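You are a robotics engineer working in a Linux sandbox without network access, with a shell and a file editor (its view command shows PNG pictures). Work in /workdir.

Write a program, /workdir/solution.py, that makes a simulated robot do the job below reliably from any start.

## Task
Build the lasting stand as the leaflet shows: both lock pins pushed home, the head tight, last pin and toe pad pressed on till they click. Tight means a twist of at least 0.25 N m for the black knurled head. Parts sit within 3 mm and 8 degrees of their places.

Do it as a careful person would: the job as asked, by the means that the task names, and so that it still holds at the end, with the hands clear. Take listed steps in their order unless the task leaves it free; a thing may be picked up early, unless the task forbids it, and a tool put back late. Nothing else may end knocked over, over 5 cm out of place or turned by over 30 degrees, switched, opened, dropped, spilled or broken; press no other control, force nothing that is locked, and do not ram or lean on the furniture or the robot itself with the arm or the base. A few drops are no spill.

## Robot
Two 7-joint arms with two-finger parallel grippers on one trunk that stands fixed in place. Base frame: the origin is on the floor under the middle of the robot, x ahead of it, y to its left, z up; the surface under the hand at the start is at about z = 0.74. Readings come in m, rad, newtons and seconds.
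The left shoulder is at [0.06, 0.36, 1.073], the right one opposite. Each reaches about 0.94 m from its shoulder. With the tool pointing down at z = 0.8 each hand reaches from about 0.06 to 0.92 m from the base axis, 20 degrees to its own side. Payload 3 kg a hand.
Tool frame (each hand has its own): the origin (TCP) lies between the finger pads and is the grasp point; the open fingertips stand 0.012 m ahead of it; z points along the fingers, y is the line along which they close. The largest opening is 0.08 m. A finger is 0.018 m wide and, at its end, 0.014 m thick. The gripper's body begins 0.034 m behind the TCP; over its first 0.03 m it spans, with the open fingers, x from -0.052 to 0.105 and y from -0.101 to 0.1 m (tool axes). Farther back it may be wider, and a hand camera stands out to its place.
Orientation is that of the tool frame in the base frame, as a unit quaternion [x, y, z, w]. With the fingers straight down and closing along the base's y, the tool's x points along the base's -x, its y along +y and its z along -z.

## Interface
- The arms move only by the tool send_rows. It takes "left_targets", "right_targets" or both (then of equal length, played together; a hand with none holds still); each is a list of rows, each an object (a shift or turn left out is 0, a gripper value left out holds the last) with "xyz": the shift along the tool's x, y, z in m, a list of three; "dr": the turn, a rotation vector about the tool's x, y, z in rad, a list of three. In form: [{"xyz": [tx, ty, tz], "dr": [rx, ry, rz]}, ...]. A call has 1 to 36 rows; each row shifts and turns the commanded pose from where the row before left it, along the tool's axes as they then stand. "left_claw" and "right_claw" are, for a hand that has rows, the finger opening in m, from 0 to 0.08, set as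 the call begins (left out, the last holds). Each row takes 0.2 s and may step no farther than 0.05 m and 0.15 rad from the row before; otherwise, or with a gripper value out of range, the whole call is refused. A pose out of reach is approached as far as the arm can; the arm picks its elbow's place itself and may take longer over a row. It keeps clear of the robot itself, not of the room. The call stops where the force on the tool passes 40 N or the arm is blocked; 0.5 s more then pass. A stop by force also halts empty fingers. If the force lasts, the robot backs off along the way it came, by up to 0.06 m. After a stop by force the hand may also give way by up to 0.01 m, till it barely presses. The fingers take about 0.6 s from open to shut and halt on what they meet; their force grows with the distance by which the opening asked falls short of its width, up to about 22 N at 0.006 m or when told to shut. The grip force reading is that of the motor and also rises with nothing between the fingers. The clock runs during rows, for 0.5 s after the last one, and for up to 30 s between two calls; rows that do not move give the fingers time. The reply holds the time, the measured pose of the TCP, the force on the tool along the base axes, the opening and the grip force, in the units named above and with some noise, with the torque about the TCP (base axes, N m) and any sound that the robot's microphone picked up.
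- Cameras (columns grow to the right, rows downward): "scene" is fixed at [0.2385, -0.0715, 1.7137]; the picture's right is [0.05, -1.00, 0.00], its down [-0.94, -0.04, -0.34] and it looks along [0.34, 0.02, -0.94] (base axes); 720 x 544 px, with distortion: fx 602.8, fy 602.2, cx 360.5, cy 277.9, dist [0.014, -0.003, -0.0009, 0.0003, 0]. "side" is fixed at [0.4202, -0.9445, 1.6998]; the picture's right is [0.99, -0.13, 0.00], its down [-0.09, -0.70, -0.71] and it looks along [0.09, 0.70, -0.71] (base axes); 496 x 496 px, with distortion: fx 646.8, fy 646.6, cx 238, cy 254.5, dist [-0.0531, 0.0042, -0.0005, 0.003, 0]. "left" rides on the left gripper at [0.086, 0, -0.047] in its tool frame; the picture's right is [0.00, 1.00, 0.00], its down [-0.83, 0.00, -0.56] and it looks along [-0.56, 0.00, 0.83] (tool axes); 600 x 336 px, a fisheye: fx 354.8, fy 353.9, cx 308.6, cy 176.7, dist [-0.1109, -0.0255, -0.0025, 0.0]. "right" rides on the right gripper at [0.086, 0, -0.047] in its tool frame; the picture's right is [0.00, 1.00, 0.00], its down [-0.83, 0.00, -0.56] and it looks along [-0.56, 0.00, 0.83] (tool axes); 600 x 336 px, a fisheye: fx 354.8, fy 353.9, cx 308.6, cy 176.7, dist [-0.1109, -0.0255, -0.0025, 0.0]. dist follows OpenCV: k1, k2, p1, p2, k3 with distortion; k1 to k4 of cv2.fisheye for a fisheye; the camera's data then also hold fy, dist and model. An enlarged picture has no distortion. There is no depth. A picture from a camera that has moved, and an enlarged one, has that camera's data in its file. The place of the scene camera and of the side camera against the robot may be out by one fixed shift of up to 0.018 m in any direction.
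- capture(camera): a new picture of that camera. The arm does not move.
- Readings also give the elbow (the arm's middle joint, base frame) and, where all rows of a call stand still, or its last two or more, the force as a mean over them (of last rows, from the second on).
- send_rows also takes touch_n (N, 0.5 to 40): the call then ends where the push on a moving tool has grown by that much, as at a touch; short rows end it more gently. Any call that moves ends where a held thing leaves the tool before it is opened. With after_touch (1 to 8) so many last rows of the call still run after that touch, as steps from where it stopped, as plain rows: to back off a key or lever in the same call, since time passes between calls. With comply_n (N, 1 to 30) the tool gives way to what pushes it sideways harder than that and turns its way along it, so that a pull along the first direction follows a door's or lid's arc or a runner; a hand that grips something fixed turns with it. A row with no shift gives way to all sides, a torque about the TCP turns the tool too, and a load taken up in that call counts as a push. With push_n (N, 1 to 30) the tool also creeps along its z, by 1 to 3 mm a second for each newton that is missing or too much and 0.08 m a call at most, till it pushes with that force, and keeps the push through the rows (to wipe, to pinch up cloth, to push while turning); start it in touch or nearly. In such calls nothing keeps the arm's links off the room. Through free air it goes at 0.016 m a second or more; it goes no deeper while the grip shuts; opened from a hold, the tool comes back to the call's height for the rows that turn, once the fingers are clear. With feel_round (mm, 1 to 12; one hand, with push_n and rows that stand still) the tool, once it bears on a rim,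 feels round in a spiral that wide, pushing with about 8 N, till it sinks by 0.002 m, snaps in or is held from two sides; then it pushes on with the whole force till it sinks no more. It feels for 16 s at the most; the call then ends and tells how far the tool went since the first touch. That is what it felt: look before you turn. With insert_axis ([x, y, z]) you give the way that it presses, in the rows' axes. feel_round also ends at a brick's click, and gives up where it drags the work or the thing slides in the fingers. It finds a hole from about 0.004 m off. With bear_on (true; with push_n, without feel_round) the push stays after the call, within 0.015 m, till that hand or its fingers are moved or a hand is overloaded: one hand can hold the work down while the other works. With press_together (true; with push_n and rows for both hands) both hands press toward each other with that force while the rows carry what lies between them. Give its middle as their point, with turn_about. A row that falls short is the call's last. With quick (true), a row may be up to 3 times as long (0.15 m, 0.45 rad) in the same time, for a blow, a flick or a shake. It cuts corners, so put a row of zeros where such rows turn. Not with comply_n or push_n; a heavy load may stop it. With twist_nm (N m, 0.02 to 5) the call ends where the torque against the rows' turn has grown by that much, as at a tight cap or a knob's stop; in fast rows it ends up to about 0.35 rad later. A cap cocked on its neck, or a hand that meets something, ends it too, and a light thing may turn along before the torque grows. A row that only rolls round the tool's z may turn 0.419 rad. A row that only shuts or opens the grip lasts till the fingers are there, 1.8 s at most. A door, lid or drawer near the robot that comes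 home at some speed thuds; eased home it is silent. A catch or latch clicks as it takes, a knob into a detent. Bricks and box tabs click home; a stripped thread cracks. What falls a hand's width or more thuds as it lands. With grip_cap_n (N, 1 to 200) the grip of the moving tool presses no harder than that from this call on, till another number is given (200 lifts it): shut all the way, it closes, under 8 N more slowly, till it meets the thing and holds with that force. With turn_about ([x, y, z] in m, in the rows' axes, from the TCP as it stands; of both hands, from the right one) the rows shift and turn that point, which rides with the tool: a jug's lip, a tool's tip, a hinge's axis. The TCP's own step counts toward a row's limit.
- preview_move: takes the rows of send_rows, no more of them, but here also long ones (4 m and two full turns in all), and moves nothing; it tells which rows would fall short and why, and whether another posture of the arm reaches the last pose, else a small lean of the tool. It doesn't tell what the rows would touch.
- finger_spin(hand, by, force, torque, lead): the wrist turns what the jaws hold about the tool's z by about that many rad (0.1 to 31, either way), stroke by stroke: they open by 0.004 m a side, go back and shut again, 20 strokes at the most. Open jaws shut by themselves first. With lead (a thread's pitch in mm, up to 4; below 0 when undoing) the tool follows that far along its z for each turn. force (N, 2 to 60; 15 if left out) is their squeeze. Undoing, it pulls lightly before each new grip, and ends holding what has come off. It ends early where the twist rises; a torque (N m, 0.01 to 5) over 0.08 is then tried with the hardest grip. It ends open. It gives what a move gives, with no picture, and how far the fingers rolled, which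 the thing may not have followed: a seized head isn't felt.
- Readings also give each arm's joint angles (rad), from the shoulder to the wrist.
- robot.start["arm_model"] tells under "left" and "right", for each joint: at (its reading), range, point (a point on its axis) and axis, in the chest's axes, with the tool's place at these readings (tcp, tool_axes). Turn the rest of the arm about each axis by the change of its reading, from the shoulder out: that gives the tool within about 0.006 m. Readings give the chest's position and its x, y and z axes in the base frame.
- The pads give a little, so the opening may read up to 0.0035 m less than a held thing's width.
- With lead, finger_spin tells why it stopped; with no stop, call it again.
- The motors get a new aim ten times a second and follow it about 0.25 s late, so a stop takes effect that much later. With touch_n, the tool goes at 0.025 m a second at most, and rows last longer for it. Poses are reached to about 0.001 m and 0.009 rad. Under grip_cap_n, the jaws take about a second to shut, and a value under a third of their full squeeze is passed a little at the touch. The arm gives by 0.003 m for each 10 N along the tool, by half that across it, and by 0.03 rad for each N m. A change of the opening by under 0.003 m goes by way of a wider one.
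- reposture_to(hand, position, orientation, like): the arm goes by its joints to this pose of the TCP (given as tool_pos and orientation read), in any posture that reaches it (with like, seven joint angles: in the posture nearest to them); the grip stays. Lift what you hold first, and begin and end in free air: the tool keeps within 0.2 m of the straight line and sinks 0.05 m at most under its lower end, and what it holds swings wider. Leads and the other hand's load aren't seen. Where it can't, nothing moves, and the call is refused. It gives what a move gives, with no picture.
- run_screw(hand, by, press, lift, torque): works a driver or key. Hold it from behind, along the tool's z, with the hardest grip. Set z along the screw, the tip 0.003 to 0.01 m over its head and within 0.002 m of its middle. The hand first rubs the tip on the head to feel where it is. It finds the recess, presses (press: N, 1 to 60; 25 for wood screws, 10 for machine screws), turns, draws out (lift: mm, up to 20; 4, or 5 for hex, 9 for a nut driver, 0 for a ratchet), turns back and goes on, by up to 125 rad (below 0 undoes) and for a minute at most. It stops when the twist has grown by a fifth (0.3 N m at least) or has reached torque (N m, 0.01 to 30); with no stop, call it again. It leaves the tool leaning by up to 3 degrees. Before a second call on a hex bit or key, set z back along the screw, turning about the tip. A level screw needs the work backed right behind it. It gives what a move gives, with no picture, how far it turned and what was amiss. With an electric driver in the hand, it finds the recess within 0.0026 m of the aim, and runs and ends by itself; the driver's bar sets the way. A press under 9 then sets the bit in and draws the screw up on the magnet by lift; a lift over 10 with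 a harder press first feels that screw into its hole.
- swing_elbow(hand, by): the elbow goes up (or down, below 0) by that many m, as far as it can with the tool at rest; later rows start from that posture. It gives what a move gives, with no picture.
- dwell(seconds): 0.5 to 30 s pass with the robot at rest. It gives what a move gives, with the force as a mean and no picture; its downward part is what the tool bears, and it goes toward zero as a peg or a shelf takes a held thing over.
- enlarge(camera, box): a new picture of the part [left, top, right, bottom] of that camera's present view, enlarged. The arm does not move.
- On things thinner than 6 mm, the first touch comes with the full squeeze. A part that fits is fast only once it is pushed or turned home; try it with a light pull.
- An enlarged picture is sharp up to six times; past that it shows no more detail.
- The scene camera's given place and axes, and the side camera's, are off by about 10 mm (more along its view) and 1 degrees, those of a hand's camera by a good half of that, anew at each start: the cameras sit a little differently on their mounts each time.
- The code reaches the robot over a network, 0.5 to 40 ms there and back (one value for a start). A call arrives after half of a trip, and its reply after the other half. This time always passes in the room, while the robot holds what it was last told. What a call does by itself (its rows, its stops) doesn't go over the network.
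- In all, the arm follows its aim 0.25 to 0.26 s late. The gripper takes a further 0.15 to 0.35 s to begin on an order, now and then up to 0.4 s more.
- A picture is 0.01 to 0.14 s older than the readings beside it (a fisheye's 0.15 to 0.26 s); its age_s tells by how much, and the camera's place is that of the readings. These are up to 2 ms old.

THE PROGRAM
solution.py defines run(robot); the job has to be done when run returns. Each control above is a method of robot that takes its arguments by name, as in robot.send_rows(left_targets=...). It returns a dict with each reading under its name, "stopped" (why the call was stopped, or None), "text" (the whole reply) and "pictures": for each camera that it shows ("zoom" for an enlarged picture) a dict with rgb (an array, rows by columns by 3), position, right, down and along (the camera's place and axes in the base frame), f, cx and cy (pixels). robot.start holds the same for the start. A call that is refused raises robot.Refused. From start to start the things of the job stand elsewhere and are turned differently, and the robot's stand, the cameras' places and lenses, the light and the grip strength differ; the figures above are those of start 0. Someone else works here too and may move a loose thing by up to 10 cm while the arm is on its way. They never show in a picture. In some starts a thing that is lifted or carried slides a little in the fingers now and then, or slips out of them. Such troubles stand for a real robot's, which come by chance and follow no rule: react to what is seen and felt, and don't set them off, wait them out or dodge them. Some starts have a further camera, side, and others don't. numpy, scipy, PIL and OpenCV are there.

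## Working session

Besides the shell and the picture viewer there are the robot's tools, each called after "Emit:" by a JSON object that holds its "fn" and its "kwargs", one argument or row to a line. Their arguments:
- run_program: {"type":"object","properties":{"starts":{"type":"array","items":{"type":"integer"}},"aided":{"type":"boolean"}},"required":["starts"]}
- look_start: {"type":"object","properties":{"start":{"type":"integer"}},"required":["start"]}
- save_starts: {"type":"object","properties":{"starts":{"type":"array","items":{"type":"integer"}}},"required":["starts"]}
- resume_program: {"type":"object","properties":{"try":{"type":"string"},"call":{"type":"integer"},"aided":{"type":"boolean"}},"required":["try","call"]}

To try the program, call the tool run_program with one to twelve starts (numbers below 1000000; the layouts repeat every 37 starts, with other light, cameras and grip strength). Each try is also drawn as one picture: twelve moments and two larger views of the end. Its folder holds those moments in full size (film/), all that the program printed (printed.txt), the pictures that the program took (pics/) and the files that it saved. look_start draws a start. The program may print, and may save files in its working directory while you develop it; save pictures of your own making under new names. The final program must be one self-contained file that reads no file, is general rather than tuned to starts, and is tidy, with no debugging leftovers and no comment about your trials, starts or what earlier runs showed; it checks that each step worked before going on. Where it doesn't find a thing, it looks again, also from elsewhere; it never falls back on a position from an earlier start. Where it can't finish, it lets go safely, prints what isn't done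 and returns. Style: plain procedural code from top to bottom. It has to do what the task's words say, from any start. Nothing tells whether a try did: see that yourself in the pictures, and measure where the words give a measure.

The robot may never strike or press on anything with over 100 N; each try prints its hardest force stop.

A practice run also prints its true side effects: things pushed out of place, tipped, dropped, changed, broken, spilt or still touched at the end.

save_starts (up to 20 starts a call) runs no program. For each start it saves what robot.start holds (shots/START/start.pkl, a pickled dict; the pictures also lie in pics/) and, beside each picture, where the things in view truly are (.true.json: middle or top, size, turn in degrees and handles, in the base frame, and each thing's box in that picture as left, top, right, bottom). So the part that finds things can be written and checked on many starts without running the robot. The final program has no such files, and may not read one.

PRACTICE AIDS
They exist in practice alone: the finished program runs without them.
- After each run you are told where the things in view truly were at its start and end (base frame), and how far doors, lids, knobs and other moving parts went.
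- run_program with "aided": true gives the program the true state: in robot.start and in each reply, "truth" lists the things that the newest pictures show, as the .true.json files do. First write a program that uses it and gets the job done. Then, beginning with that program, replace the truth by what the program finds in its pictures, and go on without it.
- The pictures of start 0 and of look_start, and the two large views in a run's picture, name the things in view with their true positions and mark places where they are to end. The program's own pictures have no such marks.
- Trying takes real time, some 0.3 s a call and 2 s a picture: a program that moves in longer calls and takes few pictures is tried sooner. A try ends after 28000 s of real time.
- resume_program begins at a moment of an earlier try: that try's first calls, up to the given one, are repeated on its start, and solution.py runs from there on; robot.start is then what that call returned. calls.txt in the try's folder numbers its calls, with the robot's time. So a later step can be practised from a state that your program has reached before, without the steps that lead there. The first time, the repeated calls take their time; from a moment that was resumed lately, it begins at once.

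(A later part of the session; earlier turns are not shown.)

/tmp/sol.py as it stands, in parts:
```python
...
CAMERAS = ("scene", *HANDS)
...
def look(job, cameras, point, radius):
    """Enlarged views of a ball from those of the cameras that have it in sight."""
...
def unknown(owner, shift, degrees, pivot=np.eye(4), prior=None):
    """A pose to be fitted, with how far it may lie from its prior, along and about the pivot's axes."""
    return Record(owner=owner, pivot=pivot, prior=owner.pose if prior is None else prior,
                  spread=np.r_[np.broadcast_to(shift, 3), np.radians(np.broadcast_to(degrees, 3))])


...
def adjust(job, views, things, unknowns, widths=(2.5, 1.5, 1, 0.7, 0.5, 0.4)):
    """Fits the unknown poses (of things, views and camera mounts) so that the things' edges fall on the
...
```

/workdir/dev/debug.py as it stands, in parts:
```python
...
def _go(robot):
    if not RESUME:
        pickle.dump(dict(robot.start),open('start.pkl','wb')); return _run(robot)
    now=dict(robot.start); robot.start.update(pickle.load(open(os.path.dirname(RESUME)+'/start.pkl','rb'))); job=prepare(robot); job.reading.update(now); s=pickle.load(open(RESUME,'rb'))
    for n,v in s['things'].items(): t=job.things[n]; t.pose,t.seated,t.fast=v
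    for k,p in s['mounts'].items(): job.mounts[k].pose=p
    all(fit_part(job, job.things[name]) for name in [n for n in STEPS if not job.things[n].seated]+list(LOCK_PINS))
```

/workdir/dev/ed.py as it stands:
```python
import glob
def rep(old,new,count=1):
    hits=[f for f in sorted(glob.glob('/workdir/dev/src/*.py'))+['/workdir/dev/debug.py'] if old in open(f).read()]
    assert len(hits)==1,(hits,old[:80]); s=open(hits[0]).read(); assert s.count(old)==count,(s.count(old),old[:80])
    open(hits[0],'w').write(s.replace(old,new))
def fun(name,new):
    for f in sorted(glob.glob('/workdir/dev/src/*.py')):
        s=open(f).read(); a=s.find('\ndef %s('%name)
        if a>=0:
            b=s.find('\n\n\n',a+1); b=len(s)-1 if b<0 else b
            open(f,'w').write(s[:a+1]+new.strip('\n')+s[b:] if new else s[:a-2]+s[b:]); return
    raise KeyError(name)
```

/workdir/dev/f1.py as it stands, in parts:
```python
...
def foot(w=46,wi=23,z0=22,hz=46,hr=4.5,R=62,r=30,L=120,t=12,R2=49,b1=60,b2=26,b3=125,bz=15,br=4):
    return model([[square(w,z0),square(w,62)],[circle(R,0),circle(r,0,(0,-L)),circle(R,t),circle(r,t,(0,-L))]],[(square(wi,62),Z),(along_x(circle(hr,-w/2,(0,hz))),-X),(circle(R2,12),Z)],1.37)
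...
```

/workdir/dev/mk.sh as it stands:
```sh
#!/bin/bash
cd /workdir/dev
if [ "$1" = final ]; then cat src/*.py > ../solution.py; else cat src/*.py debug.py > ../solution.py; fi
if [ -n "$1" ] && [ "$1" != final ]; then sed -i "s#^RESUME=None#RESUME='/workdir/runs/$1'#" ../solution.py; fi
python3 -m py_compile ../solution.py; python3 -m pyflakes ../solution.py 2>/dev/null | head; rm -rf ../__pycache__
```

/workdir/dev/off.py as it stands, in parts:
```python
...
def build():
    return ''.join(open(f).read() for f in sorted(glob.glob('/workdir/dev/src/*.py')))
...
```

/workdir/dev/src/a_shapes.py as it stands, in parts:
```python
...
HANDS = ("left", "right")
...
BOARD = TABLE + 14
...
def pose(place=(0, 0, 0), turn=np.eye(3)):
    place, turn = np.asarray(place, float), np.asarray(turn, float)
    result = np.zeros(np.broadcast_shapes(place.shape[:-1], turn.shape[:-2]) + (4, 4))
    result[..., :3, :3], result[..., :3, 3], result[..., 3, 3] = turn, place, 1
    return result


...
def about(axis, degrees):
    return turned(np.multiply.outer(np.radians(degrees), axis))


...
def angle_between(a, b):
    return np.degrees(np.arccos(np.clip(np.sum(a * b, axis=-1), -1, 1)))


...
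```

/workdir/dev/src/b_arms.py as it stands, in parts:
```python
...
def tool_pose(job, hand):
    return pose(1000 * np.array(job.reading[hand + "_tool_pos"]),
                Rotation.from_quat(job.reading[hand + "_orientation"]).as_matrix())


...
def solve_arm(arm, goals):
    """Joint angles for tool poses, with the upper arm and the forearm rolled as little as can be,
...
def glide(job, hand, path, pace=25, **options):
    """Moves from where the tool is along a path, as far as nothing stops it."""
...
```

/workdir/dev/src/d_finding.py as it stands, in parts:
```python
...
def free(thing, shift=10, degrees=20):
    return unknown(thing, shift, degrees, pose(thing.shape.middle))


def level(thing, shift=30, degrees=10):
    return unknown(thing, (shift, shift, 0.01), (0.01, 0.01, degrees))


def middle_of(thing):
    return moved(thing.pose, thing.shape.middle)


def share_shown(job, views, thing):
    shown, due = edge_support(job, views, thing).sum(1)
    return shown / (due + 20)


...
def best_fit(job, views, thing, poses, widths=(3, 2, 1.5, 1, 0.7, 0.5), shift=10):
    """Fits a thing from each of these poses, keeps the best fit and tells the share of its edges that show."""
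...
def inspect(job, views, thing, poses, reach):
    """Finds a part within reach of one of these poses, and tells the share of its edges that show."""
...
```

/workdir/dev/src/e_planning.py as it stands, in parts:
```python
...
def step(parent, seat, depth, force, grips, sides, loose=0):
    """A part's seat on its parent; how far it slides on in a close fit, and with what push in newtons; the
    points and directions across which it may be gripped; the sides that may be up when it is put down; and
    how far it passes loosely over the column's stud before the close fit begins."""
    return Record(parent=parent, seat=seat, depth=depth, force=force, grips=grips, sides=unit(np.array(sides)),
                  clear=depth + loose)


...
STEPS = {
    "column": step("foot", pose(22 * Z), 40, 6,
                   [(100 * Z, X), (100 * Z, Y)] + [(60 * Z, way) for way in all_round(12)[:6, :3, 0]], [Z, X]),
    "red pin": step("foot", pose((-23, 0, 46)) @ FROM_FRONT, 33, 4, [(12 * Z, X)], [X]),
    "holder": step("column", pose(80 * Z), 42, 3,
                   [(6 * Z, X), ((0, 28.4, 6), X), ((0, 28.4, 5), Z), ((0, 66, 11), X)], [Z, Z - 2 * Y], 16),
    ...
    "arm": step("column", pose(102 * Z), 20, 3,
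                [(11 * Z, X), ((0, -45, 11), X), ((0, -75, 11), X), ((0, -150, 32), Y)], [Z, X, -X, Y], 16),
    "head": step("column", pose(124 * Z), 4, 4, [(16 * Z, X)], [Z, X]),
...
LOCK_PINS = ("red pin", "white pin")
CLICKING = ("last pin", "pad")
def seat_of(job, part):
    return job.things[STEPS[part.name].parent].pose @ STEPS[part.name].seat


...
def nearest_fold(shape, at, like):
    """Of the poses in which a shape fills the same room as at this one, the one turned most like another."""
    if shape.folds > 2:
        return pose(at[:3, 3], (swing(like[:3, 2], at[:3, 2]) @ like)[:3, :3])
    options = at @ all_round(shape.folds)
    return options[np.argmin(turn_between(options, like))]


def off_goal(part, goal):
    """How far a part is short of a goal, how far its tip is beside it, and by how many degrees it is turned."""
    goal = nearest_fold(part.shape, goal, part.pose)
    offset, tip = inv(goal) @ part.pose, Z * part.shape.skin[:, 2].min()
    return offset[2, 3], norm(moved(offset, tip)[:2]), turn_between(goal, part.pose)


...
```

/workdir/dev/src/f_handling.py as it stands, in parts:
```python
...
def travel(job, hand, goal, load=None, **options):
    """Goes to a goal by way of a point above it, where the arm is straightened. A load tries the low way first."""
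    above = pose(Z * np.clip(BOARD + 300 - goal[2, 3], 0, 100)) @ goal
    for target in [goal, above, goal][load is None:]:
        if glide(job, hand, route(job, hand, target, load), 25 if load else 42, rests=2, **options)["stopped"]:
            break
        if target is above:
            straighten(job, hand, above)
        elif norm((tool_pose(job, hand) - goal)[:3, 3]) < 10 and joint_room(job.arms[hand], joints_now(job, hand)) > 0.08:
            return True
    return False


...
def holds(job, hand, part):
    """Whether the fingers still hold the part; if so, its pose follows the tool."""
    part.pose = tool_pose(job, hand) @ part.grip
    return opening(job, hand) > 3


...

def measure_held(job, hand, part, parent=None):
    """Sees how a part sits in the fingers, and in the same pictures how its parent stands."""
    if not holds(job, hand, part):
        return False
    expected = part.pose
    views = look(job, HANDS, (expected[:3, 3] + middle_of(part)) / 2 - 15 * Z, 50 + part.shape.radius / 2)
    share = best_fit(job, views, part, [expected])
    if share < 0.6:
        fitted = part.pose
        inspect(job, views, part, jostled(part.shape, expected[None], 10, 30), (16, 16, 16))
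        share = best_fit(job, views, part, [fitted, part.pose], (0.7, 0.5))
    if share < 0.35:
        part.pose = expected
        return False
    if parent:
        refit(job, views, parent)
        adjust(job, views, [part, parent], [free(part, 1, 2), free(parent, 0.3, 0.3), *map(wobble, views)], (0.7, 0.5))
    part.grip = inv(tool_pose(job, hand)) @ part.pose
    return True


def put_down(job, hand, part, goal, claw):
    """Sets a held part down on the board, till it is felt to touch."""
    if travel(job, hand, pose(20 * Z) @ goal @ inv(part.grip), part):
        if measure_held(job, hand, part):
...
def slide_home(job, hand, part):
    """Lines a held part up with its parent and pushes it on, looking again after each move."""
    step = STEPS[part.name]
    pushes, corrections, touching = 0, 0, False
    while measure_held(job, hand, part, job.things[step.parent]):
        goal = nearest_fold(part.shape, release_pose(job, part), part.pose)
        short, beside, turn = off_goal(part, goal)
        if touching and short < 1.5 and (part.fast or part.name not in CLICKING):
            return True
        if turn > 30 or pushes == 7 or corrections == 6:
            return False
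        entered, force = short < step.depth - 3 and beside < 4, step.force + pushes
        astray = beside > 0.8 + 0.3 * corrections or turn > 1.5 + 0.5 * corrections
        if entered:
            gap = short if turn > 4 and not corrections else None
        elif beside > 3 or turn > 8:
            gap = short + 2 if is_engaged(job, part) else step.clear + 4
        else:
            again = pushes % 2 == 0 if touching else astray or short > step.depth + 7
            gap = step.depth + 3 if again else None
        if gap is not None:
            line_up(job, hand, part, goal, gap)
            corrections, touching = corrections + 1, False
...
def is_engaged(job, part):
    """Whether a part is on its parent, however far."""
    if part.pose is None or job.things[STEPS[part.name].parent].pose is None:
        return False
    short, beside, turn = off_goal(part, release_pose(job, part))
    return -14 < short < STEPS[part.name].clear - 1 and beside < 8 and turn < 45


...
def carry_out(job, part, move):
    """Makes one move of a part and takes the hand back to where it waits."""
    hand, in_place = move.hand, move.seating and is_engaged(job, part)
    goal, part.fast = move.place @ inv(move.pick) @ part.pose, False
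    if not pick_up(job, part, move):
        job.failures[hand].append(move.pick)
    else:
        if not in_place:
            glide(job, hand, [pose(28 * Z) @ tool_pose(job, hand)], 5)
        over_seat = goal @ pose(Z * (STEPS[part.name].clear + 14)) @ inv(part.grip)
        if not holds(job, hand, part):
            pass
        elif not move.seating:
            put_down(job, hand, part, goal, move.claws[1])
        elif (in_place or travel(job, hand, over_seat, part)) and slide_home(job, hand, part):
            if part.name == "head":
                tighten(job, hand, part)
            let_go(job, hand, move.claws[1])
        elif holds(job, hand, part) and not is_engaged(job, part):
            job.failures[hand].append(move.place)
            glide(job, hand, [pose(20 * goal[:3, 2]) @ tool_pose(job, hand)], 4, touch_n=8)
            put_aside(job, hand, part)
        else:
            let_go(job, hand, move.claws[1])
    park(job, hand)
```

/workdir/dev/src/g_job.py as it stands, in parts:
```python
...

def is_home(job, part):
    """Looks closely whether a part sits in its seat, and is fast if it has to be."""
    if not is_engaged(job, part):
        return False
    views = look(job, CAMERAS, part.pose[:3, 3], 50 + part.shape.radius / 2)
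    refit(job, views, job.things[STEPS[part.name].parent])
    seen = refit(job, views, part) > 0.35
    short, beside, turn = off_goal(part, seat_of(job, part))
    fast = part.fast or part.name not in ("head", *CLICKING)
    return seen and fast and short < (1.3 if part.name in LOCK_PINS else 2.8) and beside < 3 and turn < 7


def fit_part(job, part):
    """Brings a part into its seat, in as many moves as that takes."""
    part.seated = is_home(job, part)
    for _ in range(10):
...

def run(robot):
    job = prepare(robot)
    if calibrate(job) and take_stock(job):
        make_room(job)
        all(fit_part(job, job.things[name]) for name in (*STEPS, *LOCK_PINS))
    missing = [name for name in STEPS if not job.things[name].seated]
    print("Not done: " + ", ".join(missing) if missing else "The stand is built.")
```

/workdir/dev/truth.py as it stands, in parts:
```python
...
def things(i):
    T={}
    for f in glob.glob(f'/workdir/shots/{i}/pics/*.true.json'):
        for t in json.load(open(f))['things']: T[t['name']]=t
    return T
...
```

View /tmp/m.png

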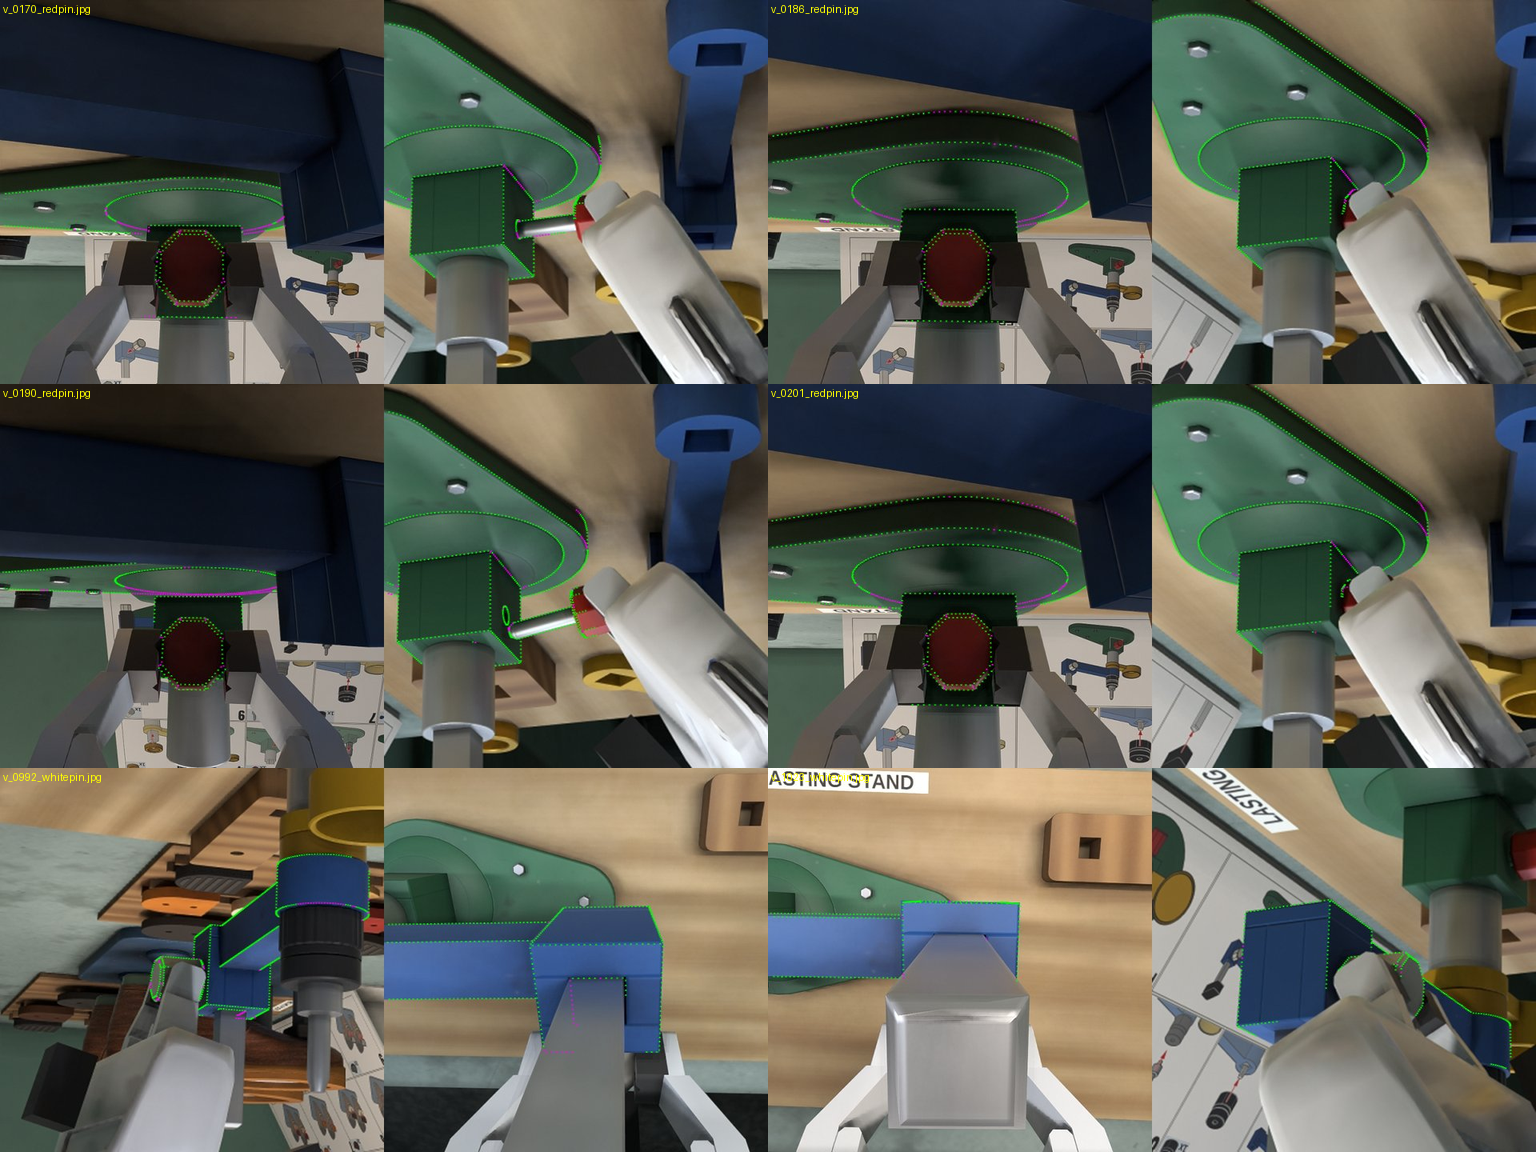

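View /tmp/m2.png

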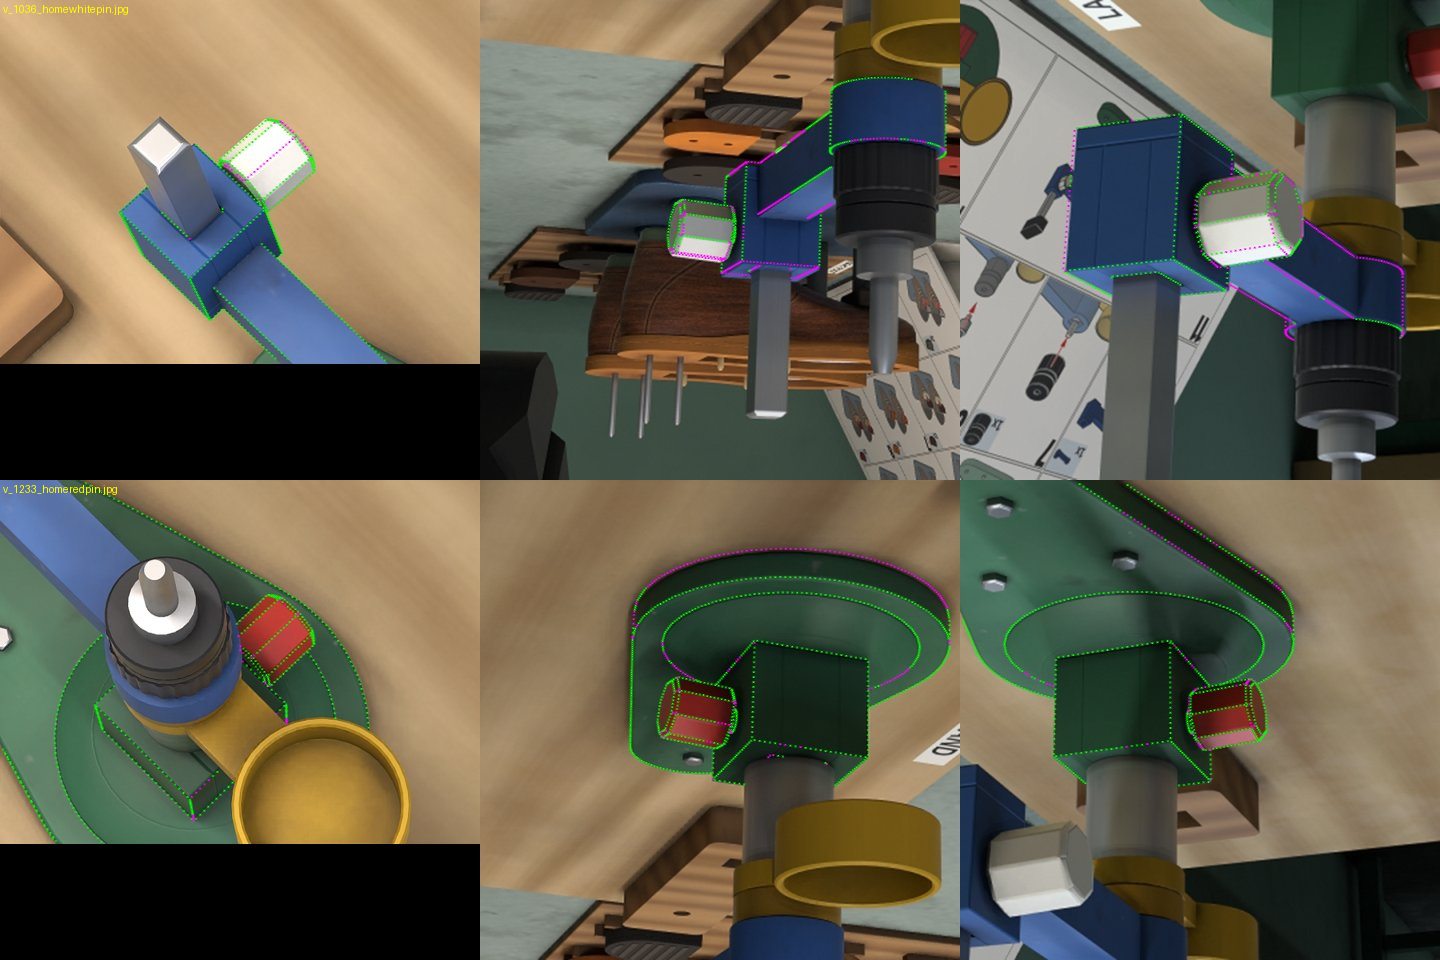

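```bash
cd /workdir/dev && export OMP_NUM_THREADS=1 OPENBLAS_NUM_THREADS=1 && python3 - <<'E'
from ed import *
rep("[(11 * Z, X), ((0, -45, 11), X), ((0, -75, 11), X), ((0, -150, 32), Y)]","[((0, y, 11), X) for y in (-42, -70, -105)] + [((0, -150, 32), Y)]")
fun('refit','''
def play(job, thing):
    """How a thing of the stand can move: the foot slides on the board, and the column only rocks in the foot."""
    if thing.name == "column" and thing.seated:
        return unknown(thing, 0.01, 0.2, pose(20 * Z), seat_of(job, thing))
    return level(thing) if thing.name == "foot" else free(thing, 2, 2)


def refit(job, views, thing):
    """Follows a thing of the stand that may have shifted a little, if enough of it shows."""
    fits = [(0.3, thing.pose)]
    for thing.pose in [thing.pose, seat_of(job, thing)] if thing.seated else [thing.pose]:
        adjust(job, views, [thing], [play(job, thing)], (3, 2, 1, 0.7, 0.5))
        if thing.name != "column" or angle_between(thing.pose[:3, 2], Z) < 2.2 or not thing.seated:
            fits.append((share_shown(job, views, thing), thing.pose))
    share, thing.pose = max(fits, key=lambda fit: fit[0])
    return share


def compare(job, views, part, parent):
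    """Fits a part and its parent together, so that what the cameras are out by cancels."""
    refit(job, views, parent)
    adjust(job, views, [part, parent], [free(part, 1, 1), play(job, parent), *map(wobble, views)], (1, 0.7, 0.5))
''')
fun('measure_held','''
def measure_held(job, hand, part, parent=None):
    """Sees how a part sits in the fingers, and in the same pictures how its parent stands."""
    if not holds(job, hand, part):
        return False
    expected, tool = part.pose, tool_pose(job, hand)
    views = look(job, HANDS, (expected[:3, 3] + middle_of(part)) / 2 - 15 * Z, 50 + part.shape.radius / 2)
    adjust(job, views, [part], [free(part, 1, 0.01)], (1.5, 1, 0.7))
    unturned, share = part.pose, share_shown(job, views, part)
    turned_share = best_fit(job, views, part, [expected])
    if turned_share < 0.6:
        fitted = part.pose
        inspect(job, views, part, tool @ about(Y, np.arange(-70, 71, 5)) @ part.grip, (12, 12, 12))
        turned_share = best_fit(job, views, part, [fitted, part.pose], (0.7, 0.5))
    if max(share, turned_share) < 0.4:
        part.pose = expected
        return False
    if off_goal(part, expected)[2] > 3 and turned_share < share + 0.1:
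        part.pose = unturned
    if parent:
        compare(job, views, part, parent)
    part.grip = inv(tool) @ part.pose
    return True
''')
rep("if touching and short < 1.5 and (part.fast or part.name not in CLICKING):","if touching and beside < 12 and (part.fast and short < 4 if part.name in CLICKING else short < 2):")
rep("short < step.depth - 3 and beside < 4, step.force + pushes","short < step.depth - 2 and beside < 12, step.force + pushes")
rep("gap = short if turn > 4 and not corrections else None","gap = short if turn > 4 and short > 4 and not corrections else None")
rep("and beside < 8 and turn < 45","and beside < 12 and turn < 45")
rep('''            glide(job, hand, [pose(20 * goal[:3, 2]) @ tool_pose(job, hand)], 4, touch_n=8)''','''            way_out = max(STEPS[part.name].clear + 14 - off_goal(part, goal)[0], 10)
            glide(job, hand, [pose(way_out * goal[:3, 2]) @ tool_pose(job, hand)], 4, touch_n=8)''')
rep('''    above = pose(Z * np.clip(BOARD + 300 - goal[2, 3], 0, 100)) @ goal
''','''    heights = pose(np.outer(np.linspace(1, 0, 6), Z * np.clip(BOARD + 300 - goal[2, 3], 0, 100))) @ goal
    above = heights[np.argmax(np.isfinite(solve_arm(job.arms[hand], heights)[1]))]
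''')
fun('is_home','''
def is_home(job, part):
    """Looks closely whether a part sits in its seat, and is fast if it has to be."""
    if not is_engaged(job, part):
        return False
    views = look(job, CAMERAS, part.pose[:3, 3], 50 + part.shape.radius / 2)
    if refit(job, views, part) < 0.35:
        return False
    compare(job, views, part, job.things[STEPS[part.name].parent])
    if part.shape.folds == 2:
        part.pose = nearest_fold(part.shape, part.pose, seat_of(job, part))
    short, beside, turn = off_goal(part, seat_of(job, part))
    fast = part.fast or part.name not in ("head", *CLICKING)
    return fast and short < (1.8 if part.name in LOCK_PINS else 2.8) and beside < 4 and turn < 8
''')
rep('''        all(fit_part(job, job.things[name]) for name in (*STEPS, *LOCK_PINS))
''','''        build(job)
''')
rep('''def run(robot):
    job = prepare''','''def build(job):
    """Takes the leaflet's steps in order. The lock pins sit loosely, so they are checked again after each step."""
    for name in STEPS:
        pins = [pin for pin in LOCK_PINS if job.things[pin].seated]
        if not all(fit_part(job, job.things[part]) for part in (name, *pins)):
            return


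def run(robot):
    job = prepare''')
rep("    all(fit_part(job, job.things[name]) for name in [n for n in STEPS if not job.things[n].seated]+list(LOCK_PINS))","    build(job)")
E
./mk.sh
```

```text
(no output)
```

Emit:
{"fn": "run_program", "kwargs": {
  "starts": [111,113,114,115]
}}

```text
start 111: the program ran to its end; ended at 964 s after 710 calls; force stops 1, the hardest at 40 N; side effects: none; picture: runs/027_start111/film.png
truly, at the start (base frame, m): steel column middle [0.467, 0.146, 0.823], turned 48.0 degrees; red lock pin middle [0.525, -0.22, 0.765], turned -90.0 degrees; yellow tack holder middle [0.601, 0.175, 0.765], turned 82.0 degrees; brass height ring middle [0.472, 0.282, 0.76], turned -149.0 degrees; blue toe arm middle [0.474, -0.007, 0.775], turned -74.0 degrees; square toe post middle [0.69, -0.23, 0.801], turned -90.0 degrees; white lock pin middle [0.52, -0.29, 0.765], turned -90.0 degrees; black knurled head middle [0.628, -0.218, 0.77], turned -131.0 degrees; steel last pin middle [0.69, -0.33, 0.792], turned -90.0 degrees; rubber toe pad middle [0.55, -0.376, 0.763], turned 124.0 degrees; green cast foot middle [0.625, -0.029, 0.785], turned -90.0 degrees; stand leaflet middle [0.938, 0.101, 0.873], turned -79.0 degrees; stand kit board middle [0.605, -0.03, 0.759], turned -90.0 degrees; black heel top piece middle [0.708, -0.457, 0.759], turned 0.0 degrees; left-foot cork filler middle [0.814, -0.456, 0.757], turned 0.0 degrees
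truly, at the end (base frame, m): steel column middle [0.627, 0.015, 0.846], turned 93.0 degrees; red lock pin middle [0.607, 0.015, 0.799], turned -89.0 degrees; yellow tack holder middle [0.625, 0.052, 0.867], turned -87.0 degrees; brass height ring middle [0.627, 0.015, 0.872], turned 128.0 degrees; blue toe arm middle [0.634, -0.058, 0.898], turned -84.0 degrees; square toe post middle [0.643, -0.135, 0.93], turned -85.0 degrees; white lock pin middle [0.624, -0.136, 0.904], turned -84.0 degrees; black knurled head middle [0.627, 0.015, 0.916], turned -11.0 degrees; steel last pin middle [0.627, 0.015, 0.95], turned -6.0 degrees; rubber toe pad middle [0.643, -0.135, 0.979], turned 94.0 degrees; orange heel lift middle [0.703, -0.538, 0.758], turned 0.0 degrees; black heel top piece middle [0.708, -0.457, 0.759], turned 0.0 degrees
The stand is built.

start 113: the program ran to its end; ended at 749 s after 557 calls; force stops 0; side effects: none; picture: runs/027_start113/film.png
truly, at the start (base frame, m): steel column middle [0.561, 0.004, 0.823], turned -6.0 degrees; red lock pin middle [0.575, -0.22, 0.765], turned -90.0 degrees; yellow tack holder middle [0.539, 0.162, 0.765], turned 14.0 degrees; brass height ring middle [0.558, 0.084, 0.76], turned -85.0 degrees; blue toe arm middle [0.791, -0.179, 0.775], turned -87.0 degrees; square toe post middle [0.74, -0.23, 0.801], turned -90.0 degrees; white lock pin middle [0.57, -0.29, 0.765], turned -90.0 degrees; black knurled head middle [0.482, -0.125, 0.756], turned 175.0 degrees; steel last pin middle [0.74, -0.33, 0.792], turned -90.0 degrees; rubber toe pad middle [0.668, -0.279, 0.763], turned 132.0 degrees; green cast foot middle [0.675, -0.029, 0.785], turned -90.0 degrees; stand kit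 board middle [0.655, -0.03, 0.759], turned -90.0 degrees; black heel top piece middle [0.758, -0.457, 0.759], turned 0.0 degrees; orange heel lift middle [0.753, -0.538, 0.758], turned 0.0 degrees; stand leaflet middle [0.999, 0.042, 0.873], turned -104.0 degrees; left-foot cork filler middle [0.864, -0.456, 0.757], turned 0.0 degrees
truly, at the end (base frame, m): steel column middle [0.676, 0.015, 0.846], turned -89.0 degrees; red lock pin middle [0.656, 0.015, 0.799], turned -89.0 degrees; yellow tack holder middle [0.676, 0.051, 0.868], turned -90.0 degrees; brass height ring middle [0.676, 0.014, 0.872], turned 77.0 degrees; blue toe arm middle [0.677, -0.059, 0.898], turned -89.0 degrees; square toe post middle [0.678, -0.136, 0.93], turned -90.0 degrees; white lock pin middle [0.659, -0.136, 0.903], turned -88.0 degrees; black knurled head middle [0.676, 0.014, 0.916], turned -106.0 degrees; steel last pin middle [0.677, 0.014, 0.95], turned 49.0 degrees; rubber toe pad middle [0.679, -0.136, 0.978], turned 90.0 degrees; orange heel lift middle [0.753, -0.538, 0.758], turned 0.0 degrees; black heel top piece middle [0.758, -0.457, 0.759], turned 0.0 degrees
The stand is built.

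start 114: the program ran to its end; ended at 779 s after 559 calls; force stops 0; side effects: none; picture: runs/027_start114/film.png
truly, at the start (base frame, m): steel column middle [0.652, 0.122, 0.823], turned -78.0 degrees; red lock pin middle [0.475, -0.22, 0.765], turned -90.0 degrees; yellow tack holder middle [0.425, 0.206, 0.765], turned 50.0 degrees; brass height ring middle [0.554, 0.305, 0.76], turned 119.0 degrees; blue toe arm middle [0.374, -0.002, 0.761], turned 94.0 degrees; square toe post middle [0.64, -0.23, 0.801], turned -90.0 degrees; white lock pin middle [0.47, -0.29, 0.765], turned -90.0 degrees; black knurled head middle [0.684, -0.221, 0.77], turned 168.0 degrees; steel last pin middle [0.64, -0.33, 0.792], turned -90.0 degrees; rubber toe pad middle [0.572, -0.284, 0.763], turned -147.0 degrees; stand leaflet middle [0.849, 0.088, 0.873], turned -84.0 degrees; green cast foot middle [0.575, -0.029, 0.785], turned -90.0 degrees; black heel top piece middle [0.658, -0.457, 0.759], turned 0.0 degrees; stand kit board middle [0.555, -0.03, 0.759], turned -90.0 degrees; orange heel lift middle [0.653, -0.538, 0.758], turned 0.0 degrees; left-foot cork filler middle [0.764, -0.456, 0.757], turned 0.0 degrees
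truly, at the end (base frame, m): steel column middle [0.576, 0.013, 0.846], turned -90.0 degrees; red lock pin middle [0.556, 0.014, 0.8], turned -90.0 degrees; yellow tack holder middle [0.574, 0.05, 0.868], turned -88.0 degrees; brass height ring middle [0.576, 0.012, 0.872], turned 57.0 degrees; blue toe arm middle [0.574, -0.061, 0.898], turned -91.0 degrees; square toe post middle [0.573, -0.138, 0.928], turned -91.0 degrees; white lock pin middle [0.554, -0.137, 0.902], turned -92.0 degrees; black knurled head middle [0.576, 0.012, 0.916], turned -150.0 degrees; steel last pin middle [0.576, 0.011, 0.95], turned -114.0 degrees; rubber toe pad middle [0.573, -0.139, 0.977], turned 89.0 degrees; black heel top piece middle [0.658, -0.457, 0.759], turned 0.0 degrees; orange heel lift middle [0.653, -0.538, 0.758], turned 0.0 degrees; cream heel lift middle [0.733, -0.538, 0.758], turned 0.0 degrees; left-foot cork filler middle [0.764, -0.456, 0.757], turned 0.0 degrees
The stand is built.

start 115: the program ran to its end; ended at 910 s after 622 calls; force stops 0; side effects: none; picture: runs/027_start115/film.png
truly, at the start (base frame, m): steel column middle [0.633, 0.23, 0.823], turned -98.0 degrees; red lock pin middle [0.625, -0.12, 0.765], turned -90.0 degrees; yellow tack holder middle [0.644, 0.393, 0.765], turned 46.0 degrees; brass height ring middle [0.564, 0.289, 0.76], turned -164.0 degrees; blue toe arm middle [0.561, 0.057, 0.775], turned -76.0 degrees; square toe post middle [0.79, -0.13, 0.801], turned -90.0 degrees; white lock pin middle [0.62, -0.19, 0.765], turned -90.0 degrees; black knurled head middle [0.567, -0.27, 0.77], turned 46.0 degrees; steel last pin middle [0.79, -0.23, 0.792], turned -90.0 degrees; rubber toe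 pad middle [0.877, -0.271, 0.756], turned 38.0 degrees; green cast foot middle [0.725, 0.071, 0.785], turned -90.0 degrees; stand kit board middle [0.705, 0.07, 0.759], turned -90.0 degrees
truly, at the end (base frame, m): steel column middle [0.729, 0.112, 0.846], turned 97.0 degrees; red lock pin middle [0.709, 0.111, 0.799], turned -84.0 degrees; yellow tack holder middle [0.724, 0.148, 0.867], turned -82.0 degrees; brass height ring middle [0.73, 0.111, 0.872], turned -179.0 degrees; blue toe arm middle [0.741, 0.04, 0.898], turned -82.0 degrees; square toe post middle [0.752, -0.037, 0.93], turned -82.0 degrees; white lock pin middle [0.733, -0.039, 0.904], turned -82.0 degrees; black knurled head middle [0.73, 0.111, 0.916], turned 157.0 degrees; steel last pin middle [0.73, 0.111, 0.95], turned -80.0 degrees; rubber toe pad middle [0.752, -0.037, 0.979], turned 99.0 degrees
The stand is built.
```

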